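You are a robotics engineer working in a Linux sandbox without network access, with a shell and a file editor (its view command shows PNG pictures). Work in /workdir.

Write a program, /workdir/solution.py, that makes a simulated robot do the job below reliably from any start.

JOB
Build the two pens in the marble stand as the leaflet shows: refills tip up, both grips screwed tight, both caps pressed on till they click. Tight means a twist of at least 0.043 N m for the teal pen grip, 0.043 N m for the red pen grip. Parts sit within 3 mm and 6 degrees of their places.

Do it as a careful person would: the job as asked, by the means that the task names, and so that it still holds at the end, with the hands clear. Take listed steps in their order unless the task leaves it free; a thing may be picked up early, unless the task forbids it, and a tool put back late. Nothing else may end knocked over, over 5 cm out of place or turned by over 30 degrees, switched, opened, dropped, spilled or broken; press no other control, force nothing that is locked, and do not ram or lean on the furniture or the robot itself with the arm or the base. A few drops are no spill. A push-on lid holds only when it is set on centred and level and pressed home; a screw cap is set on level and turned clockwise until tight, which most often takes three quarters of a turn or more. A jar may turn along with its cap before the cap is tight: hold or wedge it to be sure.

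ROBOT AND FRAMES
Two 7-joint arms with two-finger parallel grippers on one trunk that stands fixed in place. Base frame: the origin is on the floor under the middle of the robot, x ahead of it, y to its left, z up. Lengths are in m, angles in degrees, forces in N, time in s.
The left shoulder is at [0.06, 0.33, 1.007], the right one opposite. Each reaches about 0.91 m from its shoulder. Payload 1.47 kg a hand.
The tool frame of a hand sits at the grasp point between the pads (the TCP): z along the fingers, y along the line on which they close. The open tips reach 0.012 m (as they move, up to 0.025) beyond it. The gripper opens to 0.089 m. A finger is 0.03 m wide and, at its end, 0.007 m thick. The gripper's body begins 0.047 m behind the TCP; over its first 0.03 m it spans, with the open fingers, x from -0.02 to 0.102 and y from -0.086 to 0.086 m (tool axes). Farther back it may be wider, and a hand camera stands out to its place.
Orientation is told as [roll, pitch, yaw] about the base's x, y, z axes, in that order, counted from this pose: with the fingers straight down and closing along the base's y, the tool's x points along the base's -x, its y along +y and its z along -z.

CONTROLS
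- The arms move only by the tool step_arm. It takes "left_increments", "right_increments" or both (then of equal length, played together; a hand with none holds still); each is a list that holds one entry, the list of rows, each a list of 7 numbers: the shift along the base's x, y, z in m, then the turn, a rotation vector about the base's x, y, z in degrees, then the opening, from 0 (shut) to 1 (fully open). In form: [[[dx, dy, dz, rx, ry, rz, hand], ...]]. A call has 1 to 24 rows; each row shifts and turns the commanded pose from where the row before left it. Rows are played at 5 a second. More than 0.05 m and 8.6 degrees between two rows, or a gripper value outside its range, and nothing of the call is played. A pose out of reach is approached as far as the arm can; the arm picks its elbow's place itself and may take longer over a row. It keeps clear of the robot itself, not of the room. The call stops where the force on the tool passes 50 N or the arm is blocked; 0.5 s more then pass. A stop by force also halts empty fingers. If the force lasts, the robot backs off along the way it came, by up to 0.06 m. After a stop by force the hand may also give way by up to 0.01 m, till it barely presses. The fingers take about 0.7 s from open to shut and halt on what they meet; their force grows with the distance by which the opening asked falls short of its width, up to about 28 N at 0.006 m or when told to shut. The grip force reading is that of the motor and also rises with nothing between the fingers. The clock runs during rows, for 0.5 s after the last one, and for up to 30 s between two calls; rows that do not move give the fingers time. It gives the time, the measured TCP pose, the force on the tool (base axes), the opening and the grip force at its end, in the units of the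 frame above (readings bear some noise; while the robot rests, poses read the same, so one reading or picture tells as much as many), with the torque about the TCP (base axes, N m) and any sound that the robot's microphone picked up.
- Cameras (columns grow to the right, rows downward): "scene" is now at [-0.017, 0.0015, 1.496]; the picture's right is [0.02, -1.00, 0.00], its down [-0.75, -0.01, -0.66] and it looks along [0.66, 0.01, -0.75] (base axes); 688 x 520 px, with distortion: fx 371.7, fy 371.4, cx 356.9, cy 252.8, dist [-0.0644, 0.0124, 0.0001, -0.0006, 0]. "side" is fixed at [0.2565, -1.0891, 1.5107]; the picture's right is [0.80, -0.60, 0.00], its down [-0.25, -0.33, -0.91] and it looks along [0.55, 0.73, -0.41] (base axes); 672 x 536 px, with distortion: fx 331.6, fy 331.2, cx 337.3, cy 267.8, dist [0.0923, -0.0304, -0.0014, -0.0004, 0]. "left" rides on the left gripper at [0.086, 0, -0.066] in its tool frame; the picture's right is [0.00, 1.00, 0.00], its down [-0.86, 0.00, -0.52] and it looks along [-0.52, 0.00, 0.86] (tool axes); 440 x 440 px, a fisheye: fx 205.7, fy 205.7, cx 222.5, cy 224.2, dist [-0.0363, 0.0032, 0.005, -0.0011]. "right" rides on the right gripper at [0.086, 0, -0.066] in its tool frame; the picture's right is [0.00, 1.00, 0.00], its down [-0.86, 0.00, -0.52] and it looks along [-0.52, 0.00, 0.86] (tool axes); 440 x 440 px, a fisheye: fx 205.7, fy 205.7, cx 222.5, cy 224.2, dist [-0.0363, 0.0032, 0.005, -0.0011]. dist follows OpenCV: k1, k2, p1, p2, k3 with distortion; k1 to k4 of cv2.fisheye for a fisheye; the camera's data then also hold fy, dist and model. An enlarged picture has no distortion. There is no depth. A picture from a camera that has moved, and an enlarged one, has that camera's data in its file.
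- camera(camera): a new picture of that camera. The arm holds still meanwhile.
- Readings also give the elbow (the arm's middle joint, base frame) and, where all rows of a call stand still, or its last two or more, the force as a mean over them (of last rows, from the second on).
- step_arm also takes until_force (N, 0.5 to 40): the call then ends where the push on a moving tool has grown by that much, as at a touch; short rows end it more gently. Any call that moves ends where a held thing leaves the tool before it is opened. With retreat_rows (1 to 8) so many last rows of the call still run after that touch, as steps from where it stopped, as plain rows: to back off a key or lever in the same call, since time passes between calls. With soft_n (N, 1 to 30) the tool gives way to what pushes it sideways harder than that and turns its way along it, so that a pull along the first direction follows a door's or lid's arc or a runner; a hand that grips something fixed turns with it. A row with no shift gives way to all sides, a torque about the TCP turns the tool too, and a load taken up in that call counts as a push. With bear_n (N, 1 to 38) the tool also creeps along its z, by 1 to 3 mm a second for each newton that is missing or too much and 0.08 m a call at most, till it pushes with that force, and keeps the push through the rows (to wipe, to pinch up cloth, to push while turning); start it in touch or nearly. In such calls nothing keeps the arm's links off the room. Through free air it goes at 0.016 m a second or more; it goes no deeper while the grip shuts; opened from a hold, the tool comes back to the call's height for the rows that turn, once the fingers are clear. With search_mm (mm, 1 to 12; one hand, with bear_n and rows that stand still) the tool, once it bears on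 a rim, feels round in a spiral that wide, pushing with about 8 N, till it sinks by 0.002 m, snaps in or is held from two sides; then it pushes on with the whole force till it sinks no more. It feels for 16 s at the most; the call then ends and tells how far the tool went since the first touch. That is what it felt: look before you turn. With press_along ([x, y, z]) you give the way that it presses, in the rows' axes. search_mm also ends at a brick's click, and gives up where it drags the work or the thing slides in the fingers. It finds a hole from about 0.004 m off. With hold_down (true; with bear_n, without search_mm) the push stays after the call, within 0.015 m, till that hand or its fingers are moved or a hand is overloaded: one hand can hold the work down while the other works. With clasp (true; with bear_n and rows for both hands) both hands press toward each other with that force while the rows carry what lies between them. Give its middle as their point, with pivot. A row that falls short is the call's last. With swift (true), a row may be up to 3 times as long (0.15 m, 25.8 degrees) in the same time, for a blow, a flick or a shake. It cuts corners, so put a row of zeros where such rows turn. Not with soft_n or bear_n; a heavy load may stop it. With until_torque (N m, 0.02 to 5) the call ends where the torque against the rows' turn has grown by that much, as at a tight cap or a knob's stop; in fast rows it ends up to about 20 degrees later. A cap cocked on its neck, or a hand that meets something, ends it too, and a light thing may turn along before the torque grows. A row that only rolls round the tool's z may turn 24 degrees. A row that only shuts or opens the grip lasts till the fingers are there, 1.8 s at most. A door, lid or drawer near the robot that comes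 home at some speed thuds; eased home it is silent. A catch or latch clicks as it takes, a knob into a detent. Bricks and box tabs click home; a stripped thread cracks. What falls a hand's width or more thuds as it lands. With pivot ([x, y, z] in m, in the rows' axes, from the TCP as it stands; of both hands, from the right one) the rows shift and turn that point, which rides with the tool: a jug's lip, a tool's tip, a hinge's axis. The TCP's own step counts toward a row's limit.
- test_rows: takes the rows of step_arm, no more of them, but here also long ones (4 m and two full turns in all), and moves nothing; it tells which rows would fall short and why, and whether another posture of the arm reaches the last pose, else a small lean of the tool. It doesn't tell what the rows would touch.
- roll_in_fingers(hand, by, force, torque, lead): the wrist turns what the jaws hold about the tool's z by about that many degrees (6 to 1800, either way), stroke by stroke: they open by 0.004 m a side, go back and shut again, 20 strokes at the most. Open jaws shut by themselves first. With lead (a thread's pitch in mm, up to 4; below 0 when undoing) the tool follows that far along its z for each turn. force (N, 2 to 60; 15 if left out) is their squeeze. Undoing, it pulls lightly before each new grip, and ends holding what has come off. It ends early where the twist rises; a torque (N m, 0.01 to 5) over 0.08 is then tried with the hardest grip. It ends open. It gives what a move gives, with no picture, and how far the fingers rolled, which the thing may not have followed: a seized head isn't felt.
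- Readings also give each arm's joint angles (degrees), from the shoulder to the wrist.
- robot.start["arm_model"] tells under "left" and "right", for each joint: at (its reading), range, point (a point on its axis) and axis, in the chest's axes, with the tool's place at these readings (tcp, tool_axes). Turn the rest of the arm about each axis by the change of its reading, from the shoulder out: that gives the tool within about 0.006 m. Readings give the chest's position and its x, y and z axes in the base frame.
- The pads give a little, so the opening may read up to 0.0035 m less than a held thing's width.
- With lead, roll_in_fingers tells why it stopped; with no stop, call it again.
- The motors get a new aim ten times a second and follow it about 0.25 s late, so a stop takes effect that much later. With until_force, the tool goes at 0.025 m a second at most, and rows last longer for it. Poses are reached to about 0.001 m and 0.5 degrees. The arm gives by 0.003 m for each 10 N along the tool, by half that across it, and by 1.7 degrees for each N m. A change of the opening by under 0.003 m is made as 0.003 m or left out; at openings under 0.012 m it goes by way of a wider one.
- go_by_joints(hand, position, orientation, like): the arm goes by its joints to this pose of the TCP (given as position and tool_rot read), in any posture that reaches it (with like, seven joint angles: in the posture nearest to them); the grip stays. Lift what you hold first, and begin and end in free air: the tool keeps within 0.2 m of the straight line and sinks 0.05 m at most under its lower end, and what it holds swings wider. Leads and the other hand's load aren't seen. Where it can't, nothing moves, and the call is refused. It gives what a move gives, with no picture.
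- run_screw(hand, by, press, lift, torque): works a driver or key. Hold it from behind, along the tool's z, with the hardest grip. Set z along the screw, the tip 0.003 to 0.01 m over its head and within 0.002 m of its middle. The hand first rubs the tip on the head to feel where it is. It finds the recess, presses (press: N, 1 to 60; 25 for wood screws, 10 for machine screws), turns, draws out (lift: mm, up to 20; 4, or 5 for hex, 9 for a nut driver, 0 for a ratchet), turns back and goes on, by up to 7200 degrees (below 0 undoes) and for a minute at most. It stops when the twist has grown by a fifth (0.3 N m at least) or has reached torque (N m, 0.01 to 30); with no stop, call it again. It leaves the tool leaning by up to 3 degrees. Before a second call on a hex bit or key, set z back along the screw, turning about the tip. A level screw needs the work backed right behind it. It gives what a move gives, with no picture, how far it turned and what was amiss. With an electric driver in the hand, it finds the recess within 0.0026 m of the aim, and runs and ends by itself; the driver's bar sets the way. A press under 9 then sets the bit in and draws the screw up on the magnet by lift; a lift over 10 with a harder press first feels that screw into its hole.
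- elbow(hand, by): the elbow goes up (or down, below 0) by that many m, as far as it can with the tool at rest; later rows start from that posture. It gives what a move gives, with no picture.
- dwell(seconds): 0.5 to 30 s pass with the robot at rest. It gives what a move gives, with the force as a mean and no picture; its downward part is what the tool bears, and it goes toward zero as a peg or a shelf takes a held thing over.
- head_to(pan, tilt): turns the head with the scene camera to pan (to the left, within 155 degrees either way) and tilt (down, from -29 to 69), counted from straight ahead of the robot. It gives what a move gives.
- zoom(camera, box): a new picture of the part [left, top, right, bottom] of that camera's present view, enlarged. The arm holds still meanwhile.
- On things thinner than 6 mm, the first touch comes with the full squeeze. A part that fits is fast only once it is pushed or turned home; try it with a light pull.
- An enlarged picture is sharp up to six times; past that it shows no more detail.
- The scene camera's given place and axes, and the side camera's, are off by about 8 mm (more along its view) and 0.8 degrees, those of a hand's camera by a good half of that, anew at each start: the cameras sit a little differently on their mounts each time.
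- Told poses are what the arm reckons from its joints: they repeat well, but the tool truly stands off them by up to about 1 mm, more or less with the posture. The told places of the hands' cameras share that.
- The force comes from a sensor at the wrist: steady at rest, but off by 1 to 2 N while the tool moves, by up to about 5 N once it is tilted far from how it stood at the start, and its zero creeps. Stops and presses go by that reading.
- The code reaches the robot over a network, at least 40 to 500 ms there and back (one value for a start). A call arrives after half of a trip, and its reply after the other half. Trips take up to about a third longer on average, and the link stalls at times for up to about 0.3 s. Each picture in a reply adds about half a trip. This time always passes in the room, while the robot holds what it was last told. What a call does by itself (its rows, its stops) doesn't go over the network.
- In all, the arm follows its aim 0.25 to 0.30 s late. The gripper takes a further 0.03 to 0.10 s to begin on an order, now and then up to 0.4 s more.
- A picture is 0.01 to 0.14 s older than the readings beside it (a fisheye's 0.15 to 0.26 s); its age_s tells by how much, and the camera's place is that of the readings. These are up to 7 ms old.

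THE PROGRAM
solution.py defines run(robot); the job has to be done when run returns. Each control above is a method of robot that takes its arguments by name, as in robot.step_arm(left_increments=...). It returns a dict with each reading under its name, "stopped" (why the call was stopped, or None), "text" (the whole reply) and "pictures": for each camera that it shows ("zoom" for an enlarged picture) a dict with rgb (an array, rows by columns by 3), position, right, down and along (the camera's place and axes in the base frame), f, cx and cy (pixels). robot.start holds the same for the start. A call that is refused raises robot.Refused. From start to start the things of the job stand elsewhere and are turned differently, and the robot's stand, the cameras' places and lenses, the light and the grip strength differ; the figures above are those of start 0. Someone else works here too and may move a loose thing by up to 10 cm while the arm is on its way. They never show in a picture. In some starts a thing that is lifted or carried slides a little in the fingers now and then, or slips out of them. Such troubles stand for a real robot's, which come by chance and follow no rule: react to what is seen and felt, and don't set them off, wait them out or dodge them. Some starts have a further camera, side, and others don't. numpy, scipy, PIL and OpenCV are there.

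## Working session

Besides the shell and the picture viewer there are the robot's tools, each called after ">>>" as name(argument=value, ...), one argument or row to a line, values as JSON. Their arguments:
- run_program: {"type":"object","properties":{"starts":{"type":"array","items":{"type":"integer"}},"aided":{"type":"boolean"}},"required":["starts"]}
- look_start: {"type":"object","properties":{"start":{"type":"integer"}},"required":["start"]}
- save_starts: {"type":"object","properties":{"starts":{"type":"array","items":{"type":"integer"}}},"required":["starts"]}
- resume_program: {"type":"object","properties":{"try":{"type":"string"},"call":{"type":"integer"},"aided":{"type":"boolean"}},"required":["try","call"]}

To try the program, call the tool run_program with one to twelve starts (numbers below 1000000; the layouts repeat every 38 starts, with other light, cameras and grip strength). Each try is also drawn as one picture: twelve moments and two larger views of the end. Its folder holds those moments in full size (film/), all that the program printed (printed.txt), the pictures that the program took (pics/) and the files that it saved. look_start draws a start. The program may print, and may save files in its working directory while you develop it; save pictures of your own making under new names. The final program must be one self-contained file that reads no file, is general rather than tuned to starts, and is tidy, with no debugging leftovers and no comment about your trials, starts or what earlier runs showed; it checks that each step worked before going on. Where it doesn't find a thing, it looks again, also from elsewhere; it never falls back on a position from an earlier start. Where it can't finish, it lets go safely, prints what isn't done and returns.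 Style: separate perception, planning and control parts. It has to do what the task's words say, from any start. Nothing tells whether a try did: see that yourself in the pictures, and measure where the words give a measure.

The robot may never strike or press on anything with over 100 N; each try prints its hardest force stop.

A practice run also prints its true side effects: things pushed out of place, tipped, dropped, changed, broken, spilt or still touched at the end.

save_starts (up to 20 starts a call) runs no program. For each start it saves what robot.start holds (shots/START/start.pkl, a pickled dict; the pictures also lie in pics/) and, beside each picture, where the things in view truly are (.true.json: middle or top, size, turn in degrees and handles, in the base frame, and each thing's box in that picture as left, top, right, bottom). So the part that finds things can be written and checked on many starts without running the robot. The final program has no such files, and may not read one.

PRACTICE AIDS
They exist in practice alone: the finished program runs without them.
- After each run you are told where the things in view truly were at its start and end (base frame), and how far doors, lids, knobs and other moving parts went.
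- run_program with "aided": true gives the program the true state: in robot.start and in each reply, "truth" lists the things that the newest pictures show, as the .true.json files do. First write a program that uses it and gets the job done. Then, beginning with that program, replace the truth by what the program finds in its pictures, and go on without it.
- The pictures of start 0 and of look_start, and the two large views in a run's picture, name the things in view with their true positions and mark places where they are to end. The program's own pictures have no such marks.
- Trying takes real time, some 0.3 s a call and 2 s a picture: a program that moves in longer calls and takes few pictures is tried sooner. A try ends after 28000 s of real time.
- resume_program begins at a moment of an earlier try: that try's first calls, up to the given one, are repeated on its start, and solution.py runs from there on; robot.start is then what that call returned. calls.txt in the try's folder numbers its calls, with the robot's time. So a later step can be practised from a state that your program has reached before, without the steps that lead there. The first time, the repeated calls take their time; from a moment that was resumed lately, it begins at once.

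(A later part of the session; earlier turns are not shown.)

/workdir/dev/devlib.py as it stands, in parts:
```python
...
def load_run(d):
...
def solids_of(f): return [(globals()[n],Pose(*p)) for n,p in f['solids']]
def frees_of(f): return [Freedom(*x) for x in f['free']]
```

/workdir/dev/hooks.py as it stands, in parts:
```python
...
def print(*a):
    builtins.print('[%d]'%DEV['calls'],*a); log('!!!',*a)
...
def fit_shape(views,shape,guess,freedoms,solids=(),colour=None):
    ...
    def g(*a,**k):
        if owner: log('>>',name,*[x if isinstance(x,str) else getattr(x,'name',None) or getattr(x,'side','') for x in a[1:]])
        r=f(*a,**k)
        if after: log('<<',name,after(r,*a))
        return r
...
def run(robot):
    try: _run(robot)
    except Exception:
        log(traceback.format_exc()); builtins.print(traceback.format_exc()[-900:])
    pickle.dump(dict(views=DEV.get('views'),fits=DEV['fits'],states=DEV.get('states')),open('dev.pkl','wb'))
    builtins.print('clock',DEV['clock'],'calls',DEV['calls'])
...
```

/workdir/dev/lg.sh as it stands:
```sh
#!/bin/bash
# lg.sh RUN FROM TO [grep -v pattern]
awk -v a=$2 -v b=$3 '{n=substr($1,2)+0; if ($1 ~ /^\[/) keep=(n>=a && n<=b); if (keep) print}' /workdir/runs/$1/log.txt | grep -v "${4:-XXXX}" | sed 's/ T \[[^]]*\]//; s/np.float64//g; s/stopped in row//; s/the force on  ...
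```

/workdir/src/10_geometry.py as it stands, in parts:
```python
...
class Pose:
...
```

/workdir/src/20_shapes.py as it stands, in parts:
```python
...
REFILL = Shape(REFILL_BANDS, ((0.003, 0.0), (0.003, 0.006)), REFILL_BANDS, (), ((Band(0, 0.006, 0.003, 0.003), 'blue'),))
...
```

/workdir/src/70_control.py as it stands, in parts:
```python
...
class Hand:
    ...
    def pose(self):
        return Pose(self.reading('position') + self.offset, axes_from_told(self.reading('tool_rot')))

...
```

```bash
cd /workdir && W=250 dev/lg.sh 027_start168 196 228
```

```text
[196 360]   fit123 REFILL q0.93 [633.7,272.3,746.0] d [0.0,-0.1,0.1] ax [0.0,0.0,57.3] yaw -30.5 [196]
[196 360] << refind ([633.7,272.3,809.0],[('pen refill',[633.0,273.0,809.0],-120.0,0)])
[196 360] << still_possible True
[196 360] >> take left
[197 361]    . l 2  [633.5,272.3,912.1] F [-0.4,0.4,0.7] op 0.02 q [12,14,-7,113,3,39,-3] 
[198 364]    . l 12 {'until_force': 3} [633.8,272.3,864.7] F [-0.2,0.2,0.7] op 0.02 q [12,19,-6,116,4,32,-4] 
[199 366]    . l 2  [633.9,272.6,866.1] F [-0.3,0.3,0.1] op 0.02 q [12,18,-6,115,4,32,-4] 
[200 367]    . l 2  [635.1,272.7,865.8] F [-0.3,0.1,0.4] op 0.02 q [12,19,-6,115,4,32,-4] 
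[201 368]    . l 5 {'until_force': 3} [634.8,272.5,861.4] F [-0.6,-0.1,0.6] op 0.02 q [12,19,-6,115,4,32,-4] 
[202 370]    . l 2  [634.9,272.5,861.5] F [-0.5,-0.1,0.7] op 0.006 q [12,19,-6,115,4,32,-4] 
[203 372]    . l 7  [635.0,272.6,887.4] F [-0.3,0.2,0.1] op 0.006 q [12,17,-6,114,3,35,-3] 
[203 372] >> insert red
[204 376]    . l 16  [650.4,-0.8,1015.4] F [0.2,-0.1,0.3] op 0.006 q [29,30,1,73,-2,63,4] 
[205 377]    . l 4  [650.3,-0.4,972.7] F [0.1,0.1,0.6] op 0.006 q [29,30,1,79,-2,56,5] 
[207 377]   fit124 REFILL q0.84 [645.7,2.4,857.5] d [-4.3,1.9,0.0] ax [1.6,-0.9,57.3] yaw -49.9 [206,207]
[207 377]   fit125 REFILL q0.85 [645.3,2.6,856.3] d [-4.7,2.1,-1.1] ax [1.5,-0.8,57.3] yaw -49.9 [206,207]
[207 377] << find_in_hand ([647.5,1.4,920.5],'guess',[649.6,0.4,920.4],[('pen refill',[649.0,1.0,920.0],-139.0,0)])
[207 377]   fit126 BARREL_TOP q0.92 [669.8,-10.4,747.9] d [0.1,-0.1,0.0] ax [0.0,0.0,57.3] yaw 2.3 [206]
[208 380]    . l 4  [670.8,-10.8,973.1] F [-0.3,0.1,0.7] op 0.006 q [29,34,1,74,-2,56,4] 
[209 382]    . l 3 {'until_force': 3} [670.6,-10.8,961.8] F [0.5,0.0,0.5] op 0.006 q [29,34,1,75,-2,54,4] 
[210 383]    . l 2  [670.5,-10.8,962.4] F [0.2,-0.3,0.1] op 0.006 q [29,34,1,75,-2,54,4] 
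[211 384]    . l 2  [670.5,-11.9,962.4] F [0.0,0.0,0.5] op 0.006 q [29,34,1,75,-2,54,4] 
[212 385]    . l 24 {'until_force': 3} [671.7,-12.0,959.5] F [-0.3,0.5,1.1] op 0.006 q [29,35,1,75,-2,54,4] {'stopped': ' 5 (left hand): FORCE
[213 403]    . l 3 {'bear_n': 8,'search_mm': 3.0,'press_along': [0,0,-1]} [673.0,-13.7,957.4] F [-0.6,0.6,8.5] op 0.006 q [28,35,2,76,-2,53,4] {'the left tool went since the first touch': [0.0012,-0.0016,-0.0019]}
[214 404]    . l 24 {'until_force': 3} [672.5,-14.0,957.6] F [0.1,-0.2,1.7] op 0.006 q [29,35,1,76,-3,53,5] {'stopped': ' 4 (left hand): FORCE
[215 422]    . l 3 {'bear_n': 8,'search_mm': 3.0,'press_along': [0,0,-1]} [670.6,-14.1,956.5] F [0.2,-0.1,8.0] op 0.006 q [29,34,2,76,-3,52,5] {'the left tool went since the first touch': [-0.0023,-0.0006,-0.001]}
[216 423]    . l 24 {'until_force': 3} [669.7,-13.3,956.6] F [0.4,0.7,1.4] op 0.006 q [28,34,2,77,-3,52,5] {'stopped': ' 4 (left hand): FORCE
[216 423] >> insert red
[217 425]    . l 6  [649.0,-0.1,1015.9] F [0.0,0.1,0.4] op 0.006 q [28,28,2,76,-2,60,4] 
[218 426]    . l 2  [651.2,-2.1,1016.9] F [-0.2,0.2,0.3] op 0.006 q [28,28,2,76,-2,60,5] 
[219 428]    . l 4  [651.0,-2.3,973.4] F [0.3,0.3,0.1] op 0.006 q [28,29,2,82,-3,53,5] 
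[221 428]   fit127 REFILL q0.86 [652.5,-2.6,858.1] d [2.8,-0.9,0.1] ax [-2.5,1.1,57.2] yaw -50.2 [220,221]
[221 428]   fit128 REFILL q0.80 [649.7,-1.2,860.9] d [-0.0,0.4,2.9] ax [-0.0,-0.1,57.3] yaw -50.2 [220,221]
[221 428] << find_in_hand ([649.7,-1.3,921.1],'guess',[649.8,-1.4,921.0],[('pen refill',[651.0,-2.0,924.0],-130.0,2)])
[221 428]   fit129 BARREL_TOP q0.86 [669.4,-9.9,747.9] d [-0.3,0.4,0.0] ax [0.0,0.0,57.3] yaw 0.4 [220]
[222 431]    . l 4  [672.8,-12.8,973.2] F [0.1,0.2,0.5] op 0.006 q [28,37,2,68,-2,61,4] 
[223 432]    . l 3 {'until_force': 3} [672.6,-12.7,961.6] F [0.1,0.1,0.4] op 0.006 q [28,37,2,69,-2,60,4] 
[224 433]    . l 2  [673.6,-11.6,963.0] F [0.1,-0.1,0.3] op 0.006 q [28,37,2,69,-2,60,4] 
[225 434]    . l 2  [672.7,-11.7,961.8] F [0.2,-0.1,0.4] op 0.006 q [28,37,2,70,-2,60,4] 
[226 440]    . l 24 {'until_force': 3} [672.9,-11.9,913.8] F [0.2,0.0,0.4] op 0.006 q [28,39,2,75,-2,53,4] 
[227 445]    . l 22 {'until_force': 3} [673.0,-12.1,871.1] F [-0.3,0.3,1.8] op 0.006 q [28,41,2,78,-3,47,5] 
[228 446]    . l 2  [672.8,-12.4,871.1] F [-0.1,-1.0,2.7] op 0.0177 q [28,41,2,78,-3,47,5] 
```

```bash
cd /workdir && cat dev/inhand.py | head -40; cat dev/refit.py | head -50; for r in runs/027_*; do grep -h -B2 "find_in_hand.*refill" $r/log.txt | sed 's/np.float64//g; s/, /,/g' | cut -c1-150 | sed "s/^/${r##*start} /"; done
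```

```text
import re,sys,glob,numpy as np
rows={}
for f in sorted(glob.glob('/workdir/runs/%s*/log.txt'%sys.argv[1])):
    L=open(f).read().split('\n')
    for i,l in enumerate(L):
        if '<< find_in_hand' in l:
            r,_,g,t=eval(l.split('find_in_hand ')[1])
            fl=[x for x in L[max(i-4,0):i] if '  fit' in x][-2:]
            q=[float(re.search(r' q([\d.]+)',x).group(1)) for x in fl]; d=[eval(re.search(r' d (\[.*?\])',x).group(1)) for x in fl]
            if not t: continue
            T=np.array(t[0][1]); k=t[0][0].split()[-1]
            rows.setdefault(k,[]).append((f.split('/')[-2][9:],l.split()[0][1:],q,(T-g).round(1),None if r is None else (np.array(r)-T).round(1),t[0][3],d[1]))
for k,v in rows.items():
    print(k,len(v),'firm q',np.round(np.percentile([x[2][0] for x in v],[0,10,50]),2),'slid q',np.round(np.percentile([x[2][1] for x in v],[0,10,50]),2),'slid dz-true dz',np.round(np.percentile([x[6][2]-x[3][2] for x in v],[0,10,50,90,100]),1))
    for x in v:
        if x[4] is None or abs(x[3]).max()>1.6 or abs(x[4]).max()>1.3 or x[5]>2: print('   ',x[0],x[1],'q',x[2],'true-guess',x[3],'fit-true',x[4],'tilt',x[5])
exec(open('/workdir/dev/devlib.py').read())
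V,F=load_run(sys.argv[1]); ims=[]
for f in F:
    if (f['shape'] in sys.argv[2:] or str(f['n']) in sys.argv[2:]) and 'o' not in f['tags']:
        vs=[V[t] for t in f['tags']]; S=globals()[f['shape']]
        r=fit_shape(vs,S,Pose(*f['guess']),frees_of(f),solids_of(f),f['colour'])
        print(f['n'],f['tags'],'q %.2f -> %.2f'%(f['q'],r.quality),((r.pose.p-f['pose'][0])*1000).round(1))
        for v in vs[:2]:
            pts=v.project(r.pose(S.skin)); c=(pts.min(0)+pts.max(0))/2; s=max(np.ptp(pts,axis=0).max()*.75,40)
            im=overlay(v,r,S,solids_of(f),scale=3); im=cv2.getRectSubPix(im,(int(6*s),int(6*s)),tuple(map(float,c*3)))
            im=cv2.resize(im,(400,400),interpolation=cv2.INTER_AREA); cv2.putText(im,'%d %.2f'%(f['n'],r.quality),(5,15),0,0.5,(255,255,0)); ims.append(im)
sheet(ims[:12],4)
153 [180 330]   fit117 REFILL q0.77 [701.9,66.9,858.8] d [0.3,-0.2,0.0] ax [-0.9,-0.7,57.3] yaw 0.2 [179,180]
153 [180 330]   fit118 REFILL q0.60 [702.8,67.9,862.9] d [1.2,0.8,4.1] ax [1.3,0.9,57.3] yaw 0.2 [179,180]
153 [180 330] << find_in_hand ([700.9,66.1,921.8],'guess',[701.6,67.0,921.8],[('pen refill',[701.0,68.0,921.0],-90.0,0)])
153 --
153 [203 373]   fit124 REFILL q0.78 [700.4,-21.0,858.2] d [0.7,-0.2,0.0] ax [-1.0,-0.5,57.3] yaw -9.9 [202,203]
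153 [203 373]   fit125 REFILL q0.51 [699.8,-21.2,850.1] d [0.1,-0.5,-8.0] ax [1.5,0.6,57.3] yaw -9.9 [202,203]
153 [203 373] << find_in_hand ([699.2,-21.5,921.1],'guess',[699.6,-20.7,921.1],[('pen refill',[700.0,-20.0,921.0],-100.0,1)])
158 [195 428]   fit118 REFILL q0.81 [750.0,18.9,858.6] d [-0.7,-0.1,-0.0] ax [-0.1,0.1,57.3] yaw -10.1 [194,195]
158 [195 428]   fit119 REFILL q0.82 [749.6,18.7,856.2] d [-1.0,-0.2,-2.4] ax [-0.3,-0.1,57.3] yaw -10.1 [194,195]
158 [195 428] << find_in_hand ([749.9,18.9,921.6],'guess',[750.5,19.3,921.6],[('pen refill',[750.0,20.0,921.0],-100.0,0)])
158 --
158 [223 495]   fit125 REFILL q0.72 [750.7,-52.8,858.3] d [-0.1,0.1,-0.0] ax [0.1,0.1,57.3] yaw 9.7 [222,223]
158 [223 495]   fit126 REFILL q0.72 [750.5,-52.8,857.0] d [-0.4,0.2,-1.4] ax [-0.1,0.2,57.3] yaw 9.7 [222,223]
158 [223 495] << find_in_hand ([750.8,-52.7,921.3],'guess',[750.9,-52.8,921.3],[('pen refill',[751.0,-51.0,920.0],-73.0,0)])
161 [185 321]   fit119 REFILL q0.89 [703.2,-57.1,859.4] d [-0.3,0.6,-0.0] ax [-0.5,-0.3,57.3] yaw -10.2 [184,185]
161 [185 321]   fit120 REFILL q0.86 [704.1,-57.9,864.4] d [0.6,-0.3,5.0] ax [-0.7,-0.0,57.3] yaw -10.2 [184,185]
161 [185 321] << find_in_hand ([702.7,-57.4,922.4],'guess',[703.1,-57.9,922.4],[('pen refill',[702.0,-57.0,922.0],-101.0,1)])
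161 --
161 [212 374]   fit126 REFILL q0.76 [698.0,-167.0,858.0] d [-0.4,-0.4,-0.0] ax [0.3,0.3,57.3] yaw -19.8 [211,212]
161 [212 374]   fit127 REFILL q0.77 [698.0,-167.0,858.3] d [-0.3,-0.3,0.3] ax [0.4,0.3,57.3] yaw -19.8 [211,212]
161 [212 374] << find_in_hand ([698.3,-166.7,921.0],'guess',[698.5,-166.5,921.0],[('pen refill',[698.0,-167.0,920.0],-115.0,0)])
164 [185 383]   fit117 REFILL q0.78 [604.1,64.9,857.4] d [-0.3,-0.9,0.0] ax [-0.1,-0.2,57.3] yaw -19.9 [184,185]
164 [185 383]   fit118 REFILL q0.71 [605.2,65.8,857.3] d [0.8,0.1,-0.1] ax [-0.6,-0.6,57.3] yaw -19.9 [184,185]
164 [185 383] << find_in_hand ([604.0,64.7,920.4],'guess',[604.4,65.6,920.4],[('pen refill',[603.0,65.0,920.0],-89.0,1)])
164 --
164 [296 614]   fit256 REFILL q0.76 [642.9,-22.5,858.9] d [2.6,-1.4,0.0] ax [-1.7,1.0,57.3] yaw -30.0 [295,296]
164 [296 614]   fit257 REFILL q0.84 [644.5,-23.6,860.2] d [4.2,-2.5,1.3] ax [-3.1,1.9,57.2] yaw -30.0 [295,296]
164 [296 614] << find_in_hand ([641.1,-21.4,921.9],'guess',[640.2,-21.2,921.9],[('pen refill',[641.0,-21.0,923.0],15.0,2)])
165 [215 421]   fit178 REFILL q0.66 [651.6,67.0,858.1] d [0.4,0.7,0.0] ax [-0.1,-0.3,57.3] yaw 10.1 [214,215]
165 [215 421]   fit179 REFILL q0.69 [652.2,67.3,862.3] d [1.0,1.0,4.3] ax [0.4,0.0,57.3] yaw 10.1 [214,215]
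165 [215 421] << find_in_hand ([651.5,66.7,921.1],'guess',[651.5,66.4,921.0],[('pen refill',[651.0,67.0,920.0],-80.0,1)])
165 --
165 [241 470]   fit185 REFILL q0.72 [649.9,-21.0,857.6] d [-0.1,-0.3,0.0] ax [0.1,-0.1,57.3] yaw 0.2 [240,241]
165 [241 470]   fit186 REFILL q0.66 [642.2,-24.5,856.6] d [-7.8,-3.7,-0.9] ax [3.6,2.1,57.1] yaw 0.1 [240,241]
165 [241 470] << find_in_hand ([650.1,-21.1,920.6],'guess',[649.9,-20.8,920.6],[('pen refill',[650.0,-20.0,920.0],-90.0,0)])
166 [268 409]   fit307 REFILL q0.79 [601.0,-32.2,859.3] d [-0.5,-0.0,-0.0] ax [-0.0,0.1,57.3] yaw -40.1 [267,268]
166 [268 409]   fit308 REFILL q0.78 [601.0,-32.2,859.4] d [-0.4,0.0,0.2] ax [0.0,0.1,57.3] yaw -40.1 [267,268]
166 [268 409] << find_in_hand ([601.0,-32.1,922.3],'guess',[601.3,-32.2,922.3],[('pen refill',[601.0,-32.0,921.0],-130.0,0)])
166 --
166 [290 449]   fit314 REFILL q0.77 [599.3,-117.9,859.3] d [-0.6,0.0,0.0] ax [0.4,0.0,57.3] yaw -49.9 [289,290]
166 [290 449]   fit315 REFILL q0.77 [596.5,-119.3,859.4] d [-3.4,-1.3,0.1] ax [1.8,0.7,57.3] yaw -49.9 [289,290]
166 [290 449] << find_in_hand ([599.7,-117.9,922.3],'guess',[599.9,-118.0,922.3],[('pen refill',[600.0,-118.0,920.0],-140.0,0)])
168 [179 322]   fit117 REFILL q0.75 [650.8,67.2,857.6] d [-0.8,-0.9,0.0] ax [0.8,0.5,57.3] yaw -40.0 [178,179]
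168 [179 322]   fit118 REFILL q0.72 [652.0,68.0,859.1] d [0.4,-0.2,1.6] ax [-0.0,-0.1,57.3] yaw -40.0 [178,179]
168 [179 322] << find_in_hand ([651.7,67.8,920.6],'guess',[651.8,68.0,920.6],[('pen refill',[651.0,68.0,920.0],-130.0,0)])
168 --
168 [207 377]   fit124 REFILL q0.84 [645.7,2.4,857.5] d [-4.3,1.9,0.0] ax [1.6,-0.9,57.3] yaw -49.9 [206,207]
168 [207 377]   fit125 REFILL q0.85 [645.3,2.6,856.3] d [-4.7,2.1,-1.1] ax [1.5,-0.8,57.3] yaw -49.9 [206,207]
168 [207 377] << find_in_hand ([647.5,1.4,920.5],'guess',[649.6,0.4,920.4],[('pen refill',[649.0,1.0,920.0],-139.0,0)])
168 --
168 [221 428]   fit127 REFILL q0.86 [652.5,-2.6,858.1] d [2.8,-0.9,0.1] ax [-2.5,1.1,57.2] yaw -50.2 [220,221]
168 [221 428]   fit128 REFILL q0.80 [649.7,-1.2,860.9] d [-0.0,0.4,2.9] ax [-0.0,-0.1,57.3] yaw -50.2 [220,221]
168 [221 428] << find_in_hand ([649.7,-1.3,921.1],'guess',[649.8,-1.4,921.0],[('pen refill',[651.0,-2.0,924.0],-130.0,2)])
169 [203 359]   fit178 REFILL q0.68 [649.4,-58.6,858.5] d [-1.0,0.8,0.0] ax [0.3,-0.2,57.3] yaw -29.6 [202,203]
169 [203 359]   fit179 REFILL q0.66 [649.1,-58.4,857.2] d [-1.3,0.9,-1.3] ax [0.1,-0.1,57.3] yaw -29.6 [202,203]
169 [203 359] << find_in_hand ([649.7,-58.7,921.5],'guess',[650.2,-59.3,921.5],[('pen refill',[650.0,-59.0,921.0],-120.0,0)])
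169 --
169 [230 416]   fit185 REFILL q0.78 [648.4,-167.5,858.6] d [-0.7,-0.6,0.0] ax [0.3,0.3,57.3] yaw -40.3 [229,230]
169 [230 416]   fit186 REFILL q0.76 [647.7,-167.8,861.2] d [-1.4,-0.9,2.6] ax [1.4,0.7,57.3] yaw -40.3 [229,230]
169 [230 416] << find_in_hand ([648.7,-167.2,921.6],'guess',[649.3,-166.8,921.6],[('pen refill',[649.0,-167.0,922.0],-130.0,0)])
172 [173 296]   fit120 REFILL q0.74 [747.2,87.2,858.9] d [-2.0,0.8,0.0] ax [0.8,-0.5,57.3] yaw -30.2 [172,173]
172 [173 296]   fit121 REFILL q0.74 [745.6,87.7,858.2] d [-3.6,1.3,-0.7] ax [1.4,-0.6,57.3] yaw -30.2 [172,173]
172 [173 296] << find_in_hand ([748.1,86.7,921.9],'guess',[749.1,86.3,921.9],[('pen refill',[749.0,86.0,921.0],-120.0,0)])
172 --
172 [198 339]   fit127 REFILL q0.74 [750.4,0.9,858.8] d [-0.5,0.2,0.0] ax [0.4,-0.3,57.3] yaw -30.0 [197,198]
172 [198 339]   fit128 REFILL q0.63 [751.5,0.4,859.8] d [0.7,-0.3,1.0] ax [0.1,-0.2,57.3] yaw -30.1 [197,198]
172 [198 339] << find_in_hand ([750.8,0.6,921.8],'guess',[751.1,0.4,921.8],[('pen refill',[751.0,1.0,921.0],-120.0,0)])
173 [174 333]   fit117 REFILL q0.69 [699.7,18.2,858.1] d [-0.2,-0.2,0.0] ax [1.2,0.7,57.3] yaw -40.4 [173,174]
173 [174 333]   fit118 REFILL q0.66 [699.9,18.3,859.1] d [0.0,-0.2,1.0] ax [1.1,1.0,57.3] yaw -40.4 [173,174]
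173 [174 333] << find_in_hand ([701.0,19.0,921.1],'guess',[700.1,18.6,921.1],[('pen refill',[699.0,18.0,920.0],-130.0,0)])
173 --
173 [199 387]   fit124 REFILL q0.79 [699.6,-48.4,857.7] d [-0.6,0.5,0.0] ax [0.8,-0.3,57.3] yaw -40.2 [198,199]
173 [199 387]   fit125 REFILL q0.76 [699.0,-48.0,854.7] d [-1.2,1.0,-3.0] ax [1.9,-1.1,57.3] yaw -40.2 [198,199]
173 [199 387] << find_in_hand ([700.5,-48.8,920.7],'guess',[699.9,-49.1,920.7],[('pen refill',[700.0,-50.0,921.0],-129.0,0)])
179 [181 318]   fit117 REFILL q0.67 [650.2,69.0,858.1] d [-0.1,0.0,0.0] ax [1.3,0.6,57.3] yaw -30.0 [180,181]
179 [181 318]   fit118 REFILL q0.71 [649.7,68.8,855.8] d [-0.6,-0.2,-2.3] ax [1.9,0.9,57.3] yaw -30.0 [180,181]
179 [181 318] << find_in_hand ([651.6,69.7,921.1],'guess',[650.3,69.0,921.1],[('pen refill',[650.0,69.0,921.0],-120.0,0)])
179 --
179 [204 359]   fit124 REFILL q0.77 [647.9,-21.9,857.4] d [-2.6,-1.6,0.0] ax [0.9,0.5,57.3] yaw -30.4 [203,204]
179 [204 359]   fit125 REFILL q0.84 [649.4,-21.2,858.2] d [-1.2,-0.9,0.9] ax [0.2,0.7,57.3] yaw -30.3 [203,204]
179 [204 359] << find_in_hand ([648.9,-21.3,920.4],'guess',[650.6,-20.2,920.4],[('pen refill',[650.0,-21.0,921.0],-120.0,0)])
184 [180 308]   fit117 REFILL q0.78 [602.2,18.0,859.0] d [0.4,-0.5,0.0] ax [-1.1,-0.4,57.3] yaw -49.4 [179,180]
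184 [180 308]   fit118 REFILL q0.79 [601.9,17.8,857.4] d [0.1,-0.8,-1.6] ax [0.6,1.2,57.3] yaw -49.4 [179,180]
184 [180 308] << find_in_hand ([601.1,17.6,922.0],'guess',[601.7,18.5,922.0],[('pen refill',[602.0,18.0,920.0],-139.0,0)])
184 --
184 [204 351]   fit124 REFILL q0.88 [598.9,-69.4,858.9] d [-0.6,-0.5,-0.0] ax [0.2,-0.1,57.3] yaw -59.8 [203,204]
184 [204 351]   fit125 REFILL q0.87 [599.1,-69.2,860.1] d [-0.4,-0.3,1.2] ax [0.5,0.0,57.3] yaw -59.8 [203,204]
184 [204 351] << find_in_hand ([599.1,-69.5,921.9],'guess',[599.8,-69.1,921.9],[('pen refill',[599.0,-69.0,921.0],-150.0,0)])
```

```bash
cd /workdir && cat src/30_vision.py; python3 dev/refit.py 027_start168 117 124 127
```

```text
# ======================================================================================
# Perception: pictures and the fitting of shapes to their edges
# ======================================================================================

def sample(image, pixels):
    """Bilinear samples of an image at pixels of any leading shape; zero outside."""
    flat = np.asarray(pixels, np.float32).reshape(-1, 2)
    padded = np.zeros((-(-len(flat) // 1024) * 1024, 2), np.float32)
    padded[:len(flat)] = flat
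    values = cv2.remap(image, padded.reshape(-1, 1024, 2), None, cv2.INTER_LINEAR)
    return values.reshape(len(padded), -1)[:len(flat)].reshape(*np.shape(pixels)[:-1], -1)


class View:
    """An undistorted picture from a hand camera, with the camera's and the tool's poses."""

    def __init__(self, rgb, f, centre, camera, tool, opening):
        self.rgb, self.f, self.centre = rgb.astype(np.float32), f, np.array(centre)
        self.camera, self.tool, self.opening = camera, tool, opening
        self.size = np.array(rgb.shape[1::-1])
        self._slopes = {}

    def project(self, points):
        local = (points - self.camera.p) @ self.camera.R
        return self.centre + self.f * local[..., :2] / np.maximum(local[..., 2:], 1e-3)

    def at_height(self, pixels, height):
        plane = (np.asarray(pixels, float) - self.centre) / self.f
        rays = np.concatenate([plane, np.ones_like(plane[..., :1])], -1) @ self.camera.R.T
        return self.camera.p + rays * (height - self.camera.p[2]) / rays[..., 2:]

    def pixel_size(self, point):
        return float((point - self.camera.p) @ self.camera.axis / self.f)

    @cached_property
    def tints(self):
        """For each colour that matters, how much each pixel has it, from 0 to 1."""
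        smooth = cv2.GaussianBlur(self.rgb, (0, 0), 0.8)
        r, g, b = np.moveaxis(smooth / (smooth.max(axis=2, keepdims=True) + 12), 2, 0)
        return {'teal': ramp(np.minimum(g, b) - r - 0.6 * abs(g - b), 0.15, 0.35),
                'red': ramp(r - np.maximum(g, b) - 1.2 * np.maximum(g - b, 0), 0.12, 0.32),
                'blue': ramp(b - np.maximum(r, g) - np.maximum(g - r, 0), 0.08, 0.22),
                'gold': ramp(np.minimum(r, g) - b, 0.15, 0.40),
                'wood': ramp(np.minimum(r - g, g - b), 0.03, 0.08) * ramp(g, 0.5, 0.6)}

    def slopes(self, blur):
        """Colour gradients along columns and rows, scaled so that a step reads as its height."""
        if blur not in self._slopes:
            smooth = cv2.GaussianBlur(np.sqrt(self.rgb + 4), (0, 0), blur)
            gain = 2.5 * np.hypot(blur, 1.0) / 8
            self._slopes[blur] = [gain * cv2.Sobel(smooth, cv2.CV_32F, *d) for d in ((1, 0), (0, 1))]
        return self._slopes[blur]

    def contrast(self, pixels, normals, blur):
        """Colour steps across and along the edges that have these normals."""
        return steps_across(*(sample(slope, pixels) for slope in self.slopes(blur)), normals)

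    def normals(self, points, tangents):
        along = unit(self.project(points + 1e-4 * tangents) - self.project(points))
        return along[..., ::-1] * [1, -1]

    def shows(self, points, solids=()):
        """Which points lie in the picture, hidden neither by the hand nor by (shape, pose)s."""
        pixels = self.project(points)
        seen = np.all((pixels > 3) & (pixels < self.size - 4), axis=-1)
        toward_eye = unit(self.camera.p - points)[:, None]
        steps = np.r_[np.arange(0.0006, 0.012, 0.0006), np.arange(0.012, 0.14, 0.002)]
        rays = points[:, None] + steps[:, None] * toward_eye
        for shape, pose in solids:
            local = pose.inverse(rays)
            near = np.all((local > shape.skin.min(axis=0)) & (local < shape.skin.max(axis=0)), axis=-1)
            near[near] = shape.contains(local[near])
            seen &= ~near.any(axis=1)
        steps = np.arange(0.04, 0.17, 0.003)
        before = steps < np.linalg.norm(points - self.camera.p, axis=-1)[:, None] + 0.001
        gaps = box_distances(self.tool.inverse(self.camera.p - steps[:, None] * toward_eye), gripper_boxes(self.opening)[:7])
        return seen & ~((gaps.min(axis=-1) < 0.0008) & before).any(axis=1)


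def steps_across(gx, gy, normals):
    nx, ny = (normals[..., k:k + 1].astype(np.float32) for k in (0, 1))
    return np.linalg.norm(gx * nx + gy * ny, axis=-1), np.linalg.norm(gy * nx - gx * ny, axis=-1)


def edge_merit(across, along):
    """From 0 to 1: how clearly there is an edge that runs the expected way."""
    return np.maximum(across - 1.5 * along, 0) / (across + 1.0)


@dataclass(frozen=True)
class Freedom:
    """A way in which a pose is uncertain: a shift along, or a turn about, a direction."""
    direction: np.ndarray
    span: float             # how far to search, to both sides; zero leaves it to the refinement
    sigma: float            # the expected error
    pivot: np.ndarray = None


def shifts(span, sigma=None):
    return [Freedom(d, span, sigma or span) for d in (EX, EY)]


def displace(points, freedoms, amounts):
    """Points moved by rows of amounts, one for each freedom: turns first, then shifts."""
    amounts = np.atleast_2d(amounts)
    moved = np.broadcast_to(points, (len(amounts),) + points.shape)
    shift = np.zeros((len(amounts), 3))
    for freedom, amount in zip(freedoms, amounts.T):
        if freedom.pivot is None:
            shift += np.outer(amount, freedom.direction)
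        elif amount.any():
            rotations = turn(np.outer(amount, freedom.direction))
            moved = freedom.pivot + (moved - freedom.pivot) @ rotations.transpose(0, 2, 1)
    return moved + shift[:, None]


def displaced_pose(pose, freedoms, amounts):
    frame = displace(pose(np.vstack([np.zeros(3), np.eye(3)])), freedoms, amounts)[0]
    return Pose(frame[0], (frame[1:] - frame[0]).T)


@dataclass
class Fit:
    pose: Pose
    quality: float          # the share of the expected edges that were found
    matches: list           # for each view: (view, points in the shape's frame, pixels, normals)


def visible_edges(view, shape, pose, solids):
    points, tangents = shape.edges(pose.inverse(view.camera.p), max(0.0006, 2 * view.pixel_size(pose.p)))
    points, tangents = pose(points), tangents @ pose.R.T
    seen = view.shows(points, [(shape, pose), *solids])
    return points[seen], view.normals(points[seen], tangents[seen])


def visible_paint(view, shape, pose, colour, solids):
    bands = [(tint, pose(points)) for tint, points in shape.paint(pose.inverse(view.camera.p), colour)]
    seen = [(tint, points[view.shows(points, solids)]) for tint, points in bands if tint]
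    return [(tint, points) for tint, points in seen if len(points)]


def tint_of(views, shape, pose, colour, solids=()):
    """From 0 to 1: how well the worst of a part's coloured bands shows its colour."""
    values = {}
    for view in views:
        for tint, points in visible_paint(view, shape, pose, colour, solids):
            values.setdefault(tint, []).extend(sample(view.tints[tint], view.project(points)))
    return float(min(map(np.mean, values.values()), default=0.0 if shape.painted else 1.0))


def search_grid(views, points, freedoms):
    """A grid over the freedoms' spans, and its pitch in pixels."""
    moves = [max(np.linalg.norm(view.project(displace(points, [f], [f.span])[0]) - view.project(points), axis=1).max()
                 for view in views) for f in freedoms]
    pitch = 2.0
    while np.prod([2 * np.round(move / pitch) + 1 for move in moves]) > 9000:
        pitch += 0.5
    counts = [int(np.round(move / pitch)) for move in moves]
    axes = [np.arange(-count, count + 1) * f.span / max(count, 1) for f, count in zip(freedoms, counts)]
    return np.array(list(itertools.product(*axes))), pitch


def search_pose(views, shape, guess, freedoms, solids, colour):
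    """The best pose on a grid over the freedoms' spans, and the grid's pitch in pixels."""
    edges = [(view, *visible_edges(view, shape, guess, solids)) for view in views]
    edges = [(view, points[::1 + len(points) // 120], normals[::1 + len(points) // 120])
             for view, points, normals in edges if len(points) >= 8]
    if not edges:
        return guess, 3.0
    grid, pitch = search_grid([view for view, _, _ in edges], edges[0][1], freedoms)
    scores = -0.01 * ((grid / [f.sigma for f in freedoms]) ** 2).sum(axis=1)
    for view, points, normals in edges:
        paint = visible_paint(view, shape, guess, colour, solids) if colour else ()
        for first in range(0, len(grid), 2000):
            chunk = slice(first, first + 2000)
            pixels = view.project(displace(points, freedoms, grid[chunk]))
            scores[chunk] += edge_merit(*view.contrast(pixels, normals, max(1.2, 0.5 * pitch))).mean(axis=1)
            for tint, painted in paint:
                pixels = view.project(displace(painted, freedoms, grid[chunk]))
                scores[chunk] += 0.4 / len(paint) * sample(view.tints[tint], pixels).mean(axis=(1, 2))
    return displaced_pose(guess, freedoms, grid[np.argmax(scores)]), pitch


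def match_edges(view, points, normals, reach):
    """For each edge point the pixel of a clear step within reach, and whether there is one."""
    offsets = np.arange(-reach - 1, reach + 1.01, 0.5)
    pixels = view.project(points)
    across, along = view.contrast(pixels[:, None] + offsets[:, None] * normals[:, None], normals[:, None], 1.0)
    middle = across[:, 1:-1]
    peaks = (middle >= across[:, :-2]) & (middle > across[:, 2:]) & (middle > 1.5 * along[:, 1:-1]) & (middle > 0.45)
    merit = peaks * np.sqrt(middle) * np.exp(-0.5 * (offsets[1:-1] / reach) ** 2)
    best, rows = merit.argmax(axis=1), np.arange(len(points))
    before, peak, after = (across[rows, best + k] for k in range(3))
    refined = offsets[best + 1] + 0.25 * (before - after) / np.minimum(before - 2 * peak + after, -1e-6)
    found = merit[rows, best] > 0
    return pixels + np.where(found, refined, 0)[:, None] * normals, found


def fit_shape(views, shape, guess, freedoms, solids=(), colour=None):
    """Fits a shape's edges to the views: a grid search, then a robust refinement."""
    pose, pitch = search_pose(views, shape, guess, freedoms, solids, colour)
    sigmas = np.array([f.sigma for f in freedoms])
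    so_far = np.zeros(len(freedoms))
    fit = Fit(pose, 0.0, [])
    for reach in (pitch + 1.5, 2.5, 2.0):
        matches, expected = [], 0
        for view in views:
            points, normals = visible_edges(view, shape, pose, solids)
            expected += len(points)
            if len(points):
                pixels, found = match_edges(view, points, normals, reach)
                matches.append((view, points[found], pixels[found], normals[found]))
        if sum(len(match[1]) for match in matches) < 12:
            return Fit(pose, 0.0, [])
        here = [f if f.pivot is None else replace(f, pivot=pose(guess.inverse(f.pivot))) for f in freedoms]

        def misses(x):
            return np.concatenate([((view.project(displace(points, here, x * sigmas)[0]) - pixels) * normals).sum(axis=1)
                                   for view, points, pixels, normals in matches])

        def residuals(x):
            miss = misses(x)
            return np.r_[miss / (1 + miss ** 2) ** 0.25, 3 * (x + so_far)]

        x = least_squares(residuals, np.zeros(len(freedoms)), max_nfev=10).x
        local = [(view, pose.inverse(points), pixels, normals) for view, points, pixels, normals in matches]
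        pose, so_far = displaced_pose(pose, here, x * sigmas), so_far + x
        fit = Fit(pose, float((abs(misses(x)) < 1.5).sum() / max(expected, 24)), local)
    return fit


def calibrate_camera(fits, felt=None):
    """Solves for the camera's offset on its mount from views of fixed things at one height.

    fits holds one list of Fits for each thing, all made with the same, uncorrected mount;
    felt is the things' height, if a touch has told it.
    Gives the correction in the camera's frame, the things' places and the scatter in pixels."""
    def unpack(x):
        places = [np.r_[x[7 + 2 * k:9 + 2 * k], x[6]] * 0.001 + start for k, start in enumerate(starts)]
        return Pose(x[:3] * 0.001, turn(x[3:6])), places

    def residuals(x):
        correction, places = unpack(x)
        rows = []
        for place, thing in zip(places, fits):
            for fit in thing:
                view, points, pixels, normals = fit.matches[0]
                local = (view.camera @ correction).inverse(Pose(place, fit.pose.R)(points))
                miss = ((view.centre + view.f * local[:, :2] / local[:, 2:] - pixels) * normals).sum(axis=1)
                common = normals @ np.linalg.lstsq(normals, miss, rcond=None)[0]
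                rows.append((miss - common + 0.12 * common) / np.sqrt(len(miss)) / 0.15)
        return np.concatenate(rows + [x[:3] / 8, x[3:6] / 0.6, x[6:7] / (0.1 if felt else 100)])

    height = felt or np.mean([fit.pose.p[2] for thing in fits for fit in thing])
    starts = [np.r_[np.mean([fit.pose.p[:2] for fit in thing], axis=0), height] for thing in fits]
    solution = least_squares(residuals, np.zeros(7 + 2 * len(fits)))
    return (*unpack(solution.x), float(np.sqrt(2 * solution.cost / sum(map(len, fits)))))
117 [178, 179] q 0.75 -> 0.75 [0. 0. 0.]
124 [206, 207] q 0.84 -> 0.84 [0. 0. 0.]
127 [220, 221] q 0.86 -> 0.86 [0. 0. 0.]
```

View /workdir/pics/m.png

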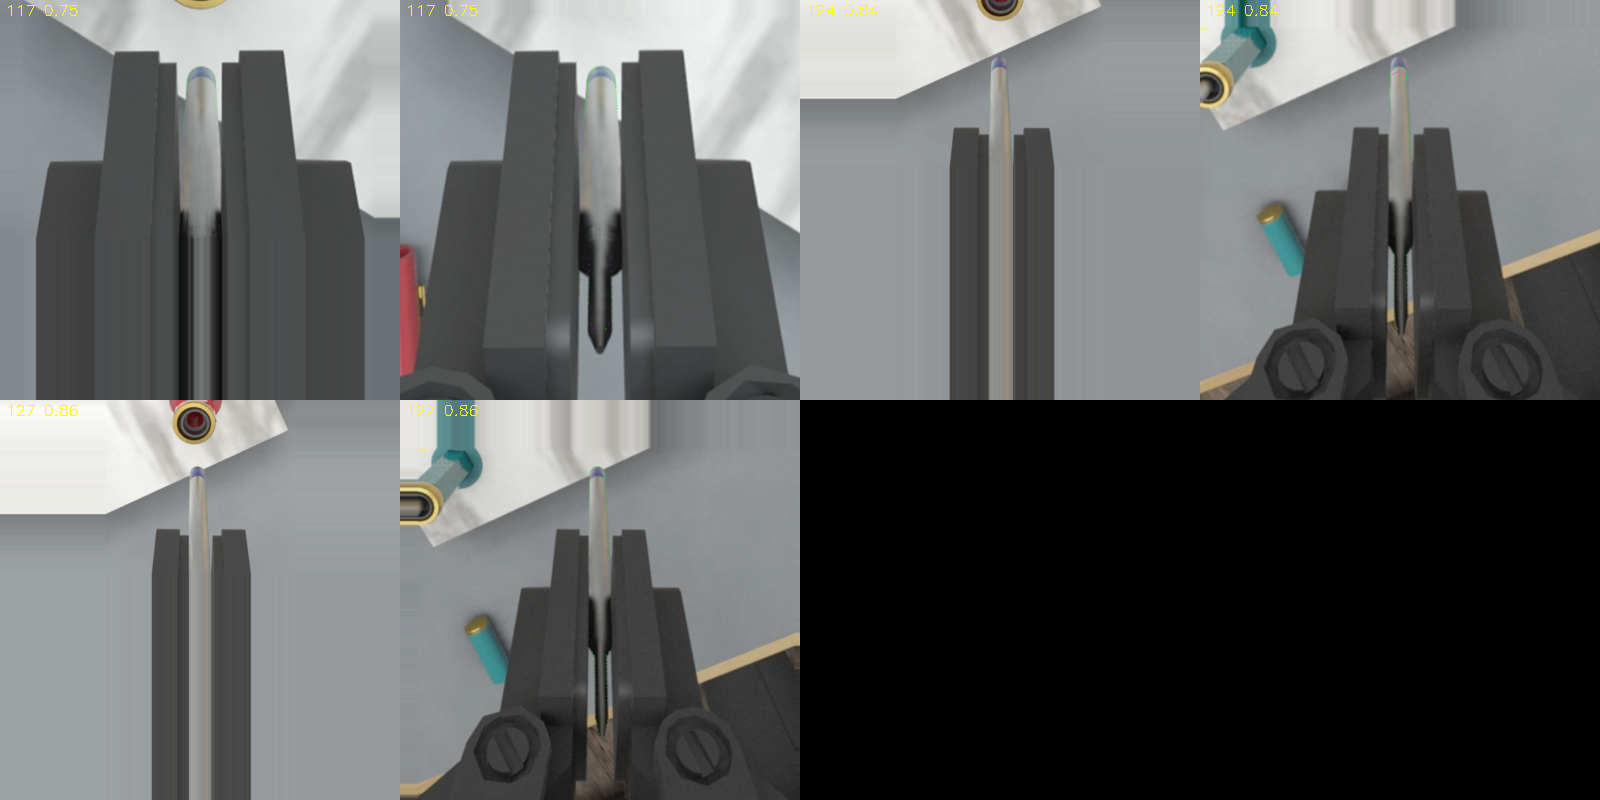

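```bash
cd /workdir && cat dev/devlib.py; cat dev/t_inhand.py
```

```text
import glob,pickle,sys
src=''.join(open(f).read() for f in sorted(glob.glob('/workdir/src/*.py')))
exec(compile(src,'all_src','exec'),globals())
def overlay(view,fit,shape,solids=(),scale=1,gamma=0.7,text=None):
    im=(255*(view.rgb/255)**gamma).astype('u1')
    im=cv2.resize(im,None,fx=scale,fy=scale)
    pts,n=visible_edges(view,shape,fit.pose,solids)
    if len(pts):
        px,found=match_edges(view,pts,n,2.0)
        for u,f in zip((view.project(pts)+.5)*scale-.5,found): cv2.circle(im,(int(round(u[0])),int(round(u[1]))),0 if scale==1 else 1,(0,255,0) if f else (255,0,255),-1)
    cv2.putText(im,text or '%.2f'%fit.quality,(5,15),0,0.5,(255,255,0))
    return im
def sheet(ims,cols=3,out='/workdir/pics/m.png'):
    h=max(i.shape[0] for i in ims); w=max(i.shape[1] for i in ims)
    W=np.zeros((h*(-(-len(ims)//cols)),w*cols,3),'u1')
    for k,i in enumerate(ims): W[k//cols*h:k//cols*h+i.shape[0],k%cols*w:k%cols*w+i.shape[1]]=i
    cv2.imwrite(out,W[...,::-1])
def xview(e,corr=None):
    pic=e['pic']; h=e['h']
    tool=Pose(np.array(e['read'][h+'_position']),axes_from_told(e['read'][h+'_tool_rot']))
    U,_,V=np.linalg.svd(np.array([pic['right'],pic['down'],pic['along']]).T)
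    cam=Pose(np.array(pic['position']),U@V).toward(tool@CAMERA_MOUNT,0.5)
    return View(pic,cam if corr is None else cam@corr,tool,e['read'][h+'_opening'])
def load_survey(d):
    o=pickle.load(open(d+'/survey.pkl','rb')); V={'left':[],'right':[]}
    for e in o['views']:
        V[e['side']].append(View(e['rgb'],e['f'],e['c'],Pose(e['cp'],e['cR']),Pose(e['tp'],e['tR']),e['op']))
    return V,list(o['truth'].values())
import os,re
from PIL import Image
def run_views(d):
    d=d if d.startswith('/') else '/workdir/runs/'+d
    ps=sorted(glob.glob(d+'/pics/*_zoom.png'),key=lambda f:int(os.path.basename(f).split('_')[0])); vs=sorted(glob.glob(d+'/view*.npz'),key=lambda f:int(re.findall(r'\d+',os.path.basename(f))[0]))
    ps=ps[len(ps)-len(vs):]; out={}
    for p,f in zip(ps,vs):
        e=np.load(f); v=View(np.array(Image.open(p).convert('RGB')),float(e['f']),e['c'],Pose(e['cp'],e['cR']),Pose(e['tp'],e['tR']),float(e['op']))
        v.tag=int(re.findall(r'\d+',os.path.basename(f))[0]); v.pic=int(os.path.basename(p).split('_')[0]); v.side=str(e['side']); out[v.tag]=v
    return out
def load_run(d):
    d=d if d.startswith('/') else '/workdir/runs/'+d
    o=pickle.load(open(d+'/dev.pkl','rb')); V={}
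    pics=sorted(glob.glob(d+'/pics/*_zoom.png'),key=lambda f:int(os.path.basename(f).split('_')[0]))
    tags=sorted(o['views']); pics=pics[len(pics)-len(tags):]
    class Lazy(dict):
        def __missing__(s,k):
            e=o['views'][k]; p=pics[tags.index(k)]
            v=View(np.array(Image.open(p).convert('RGB')),e['f'],e['c'],Pose(e['cp'],e['cR']),Pose(e['tp'],e['tR']),e['op'])
            v.tag=k; v.side=e['side']; v.truth=e['truth']; v.file=p; s[k]=v; return v
    L=Lazy(); L.tags=tags
    return L,o['fits']
def fit_of(f): return Fit(Pose(*f['pose']),f['q'],[])
def solids_of(f): return [(globals()[n],Pose(*p)) for n,p in f['solids']]
def frees_of(f): return [Freedom(*x) for x in f['free']]
exec(open('/workdir/dev/devlib.py').read())
from multiprocessing import Pool
def work(run):
    V,F=load_run(run); out=[]
    for a,b in zip(F[:-1],F[1:]):
        if a['shape']==b['shape'] and a['tags']==b['tags'] and len(b['free'])>=5 and any(abs(x[1]-.012)<1e-9 for x in b['free']):
            vs=[V[t] for t in a['tags']]; S=globals()[a['shape']]; g=Pose(*a['guess'])
            row=[]
            for dz in (0,0.004,0.009):
                gg=g.shifted(dz*UP)
                fr=lambda f:[replace(x,pivot=None if x.pivot is None else x.pivot+dz*UP) for x in frees_of(f)]
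                firm=fit_shape(vs,S,gg,fr(a),solids_of(a)); slid=fit_shape(vs,S,gg,fr(b),solids_of(b))
                row.append((firm.quality,slid.quality,(slid.pose.p-g.p)[2]*1000,angle_between(slid.pose.axis,g.axis)))
            out.append((a['shape'],run[-8:],a['tags'][0],row))
    return out
R=sum(Pool(8).map(work,sorted(glob.glob('/workdir/runs/026_*'))),[])
pickle.dump(R,open('/tmp/inh.pkl','wb'))
for name in('BARREL','RING','REFILL','GRIP','CAP'):
    A=np.array([r[3] for r in R if r[0]==name])
    print(name,len(A))
    for k,dz in enumerate((0,4,9)):
        pc=lambda x:np.round(np.percentile(x,[0,10,50,90,100]),2)
        print('  slide',dz,'firm q',pc(A[:,k,0]),'gain',pc(A[:,k,1]-A[:,k,0]),'dz err',pc(A[:,k,2]),'tilt',pc(A[:,k,3]))
```

```bash
cd /workdir && cat > dev/t_refill.py <<'EOF'
exec(open('/workdir/dev/devlib.py').read())
from multiprocessing import Pool
def work(run):
    V,F=load_run(run); out=[]
    for a,b in zip(F[:-1],F[1:]):
        if a['shape']==b['shape']=='REFILL' and a['tags']==b['tags'] and len(b['free'])>=5 and any(abs(x[1]-.012)<1e-9 for x in b['free']):
            vs=[V[t] for t in a['tags']]; S=REFILL; g=Pose(*a['guess']); fr=frees_of(a); fw=fr[2].direction
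            row=[]
            for col,fs in ((None,fr),('blue',fr),('blue',fr[:2]+[replace(fr[2],span=.001,sigma=.001),fr[3],replace(fr[4],span=1,sigma=1)])):
                f=fit_shape(vs,S,g,fs,solids_of(a),col); row+=[(f.pose.p-g.p)@fw*1000,f.quality]
            f=fit_shape(vs,S,g,frees_of(b),solids_of(a),'blue'); row+=[(f.pose.p-g.p)@fw*1000,(f.pose.p-g.p)[2]*1000,f.quality]
            out.append((run[-12:],a['tags'][0],row))
    return out
R=sum(Pool(2).map(work,sorted(glob.glob('/workdir/runs/02[67]_*'))),[])
for r in R: print(r[0],r[1],' '.join('%6.2f'%x for x in r[2]))
A=np.array([r[2] for r in R]); print('rms',np.sqrt((A**2).mean(0)).round(2),'median',np.median(A,0).round(2))
EOF
time python3 dev/t_refill.py
```

```text
026_start106 146  -0.42   0.82  -1.92   0.81  -1.91   0.81  -0.09   1.39   0.82
026_start106 168  -0.53   0.81  -2.06   0.82  -2.06   0.82  -1.95   0.50   0.80
026_start107 162  -0.22   0.84  -0.22   0.84  -0.24   0.79  -0.02  -4.59   0.75
026_start107 182  -0.58   0.81  -0.58   0.81  -0.58   0.81   0.71   5.07   0.82
026_start111 144  -1.11   0.60  -1.11   0.60  -1.26   0.69   1.95  -8.72   0.67
026_start111 171   0.08   0.72  -1.36   0.74  -1.36   0.74   0.27   0.81   0.73
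026_start113 145  -0.94   0.88  -0.94   0.88  -0.93   0.87  -0.83   0.62   0.86
026_start113 168  -1.33   0.75  -2.79   0.66  -2.81   0.69  -0.41   3.89   0.76
026_start122 147  -0.25   0.90  -0.25   0.90  -0.25   0.90   0.37  -3.00   0.77
026_start122 166  -0.35   0.79  -1.88   0.76  -1.88   0.76  -1.87  -0.01   0.74
/026_start76 144  -1.44   0.84  -2.84   0.80  -2.88   0.78  -1.27   0.74   0.83
/026_start76 166  -1.13   0.85  -2.53   0.81  -2.53   0.82  -2.60  -0.27   0.80
/026_start77 147  -0.76   0.67  -0.76   0.67  -0.76   0.70   1.38   5.20   0.68
/026_start77 169  -0.92   0.78  -2.24   0.67  -2.10   0.67   1.36  12.25   0.63
/026_start80 145  -0.85   0.77  -0.85   0.77  -0.85   0.75  -0.03   4.73   0.74
/026_start80 166   0.61   0.74  -0.56   0.82   0.61   0.75   0.87   1.66   0.75
/026_start82 148   1.23   0.69   1.23   0.69   1.23   0.69   2.22   6.43   0.75
/026_start82 172  -0.38   0.71  -0.38   0.71   0.58   0.64   0.04   2.60   0.75
/026_start86 149  -1.04   0.79  -1.04   0.79  -1.04   0.79  -0.66   1.41   0.82
/026_start86 171  -0.25   0.73  -1.74   0.74  -1.76   0.74  -1.85  -0.12   0.75
/026_start91 145  -0.38   0.84  -1.99   0.86  -1.95   0.87  -3.33  -4.61   0.83
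/026_start91 168  -0.22   0.90  -0.22   0.90  -0.22   0.90  -0.03  -3.43   0.87
/026_start99 153   0.07   0.85   0.07   0.85   0.07   0.85   0.76  -1.99   0.77
/026_start99 176  -1.05   0.84  -1.05   0.84  -1.05   0.84  -0.62   1.83   0.83
027_start153 179   0.18   0.77   0.17   0.80   0.15   0.80   1.48   4.10   0.60
027_start153 202   0.49   0.78   0.49   0.78   0.49   0.77  -0.09  -7.98   0.51
027_start158 194  -0.68   0.81  -0.68   0.81  -0.68   0.81  -1.05  -2.43   0.82
027_start158 222  -0.19   0.72  -0.19   0.72  -0.18   0.72  -0.73  -3.31   0.71
027_start161 184  -0.58   0.89  -2.09   0.85  -2.09   0.85   0.61   5.03   0.86
027_start161 211  -0.45   0.76  -1.95   0.77  -1.94   0.77  -0.69  -1.03   0.75
027_start164 184  -0.76   0.78  -0.76   0.78  -0.76   0.78   0.70  -0.12   0.71
027_start164 295   3.00   0.76   3.00   0.76   2.92   0.75   4.91   1.33   0.84
027_start165 214   0.73   0.66   0.73   0.66   0.72   0.66   1.40   4.25   0.69
027_start165 240  -0.19   0.72  -1.72   0.66  -1.66   0.65  -2.40  -2.82   0.68
027_start166 267  -0.40   0.79  -1.94   0.80  -1.94   0.80  -2.21  -1.21   0.79
027_start166 289  -0.51   0.77  -2.08   0.78  -2.08   0.78  -1.73   1.36   0.80
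027_start168 178  -1.22   0.75  -1.21   0.77  -1.20   0.78   0.23   1.55   0.72
027_start168 206  -4.74   0.84  -2.67   0.82  -2.59   0.83  -3.15  -1.55   0.83
027_start168 220   2.89   0.86   0.95   0.86   0.82   0.80   1.62   2.38   0.88
027_start169 202  -1.28   0.68  -2.69   0.64  -2.68   0.63  -2.38   1.38   0.66
027_start169 229  -0.81   0.78  -2.36   0.79  -2.28   0.75  -1.58   2.63   0.76
027_start172 172  -2.19   0.74  -2.19   0.74  -2.20   0.74  -1.77   1.70   0.77
027_start172 197  -0.50   0.74  -0.50   0.74  -0.50   0.74   0.73   1.00   0.63
027_start173 173  -0.27   0.69  -0.27   0.69  -0.22   0.66  -0.10   1.04   0.66
027_start173 198  -0.74   0.79  -2.27   0.74  -2.21   0.78   0.16   3.70   0.79
027_start179 180  -0.11   0.67  -0.11   0.67   0.05   0.65  -0.64  -2.28   0.71
027_start179 203  -3.07   0.77  -3.07   0.77  -1.63   0.77  -1.47   0.87   0.84
027_start184 179   0.09   0.78   0.82   0.38  -0.91   0.45  -2.29 -10.13   0.72
027_start184 203  -0.79   0.88  -2.41   0.83  -2.41   0.83  -2.04   1.37   0.84
rms [1.25 0.78 1.66 0.77 1.6  0.76 1.61 3.9  0.76] median [-0.5   0.78 -1.05  0.78 -1.05  0.77 -0.1   1.    0.76]
real	0m41.449s
user	1m14.976s
sys	0m5.036s
```

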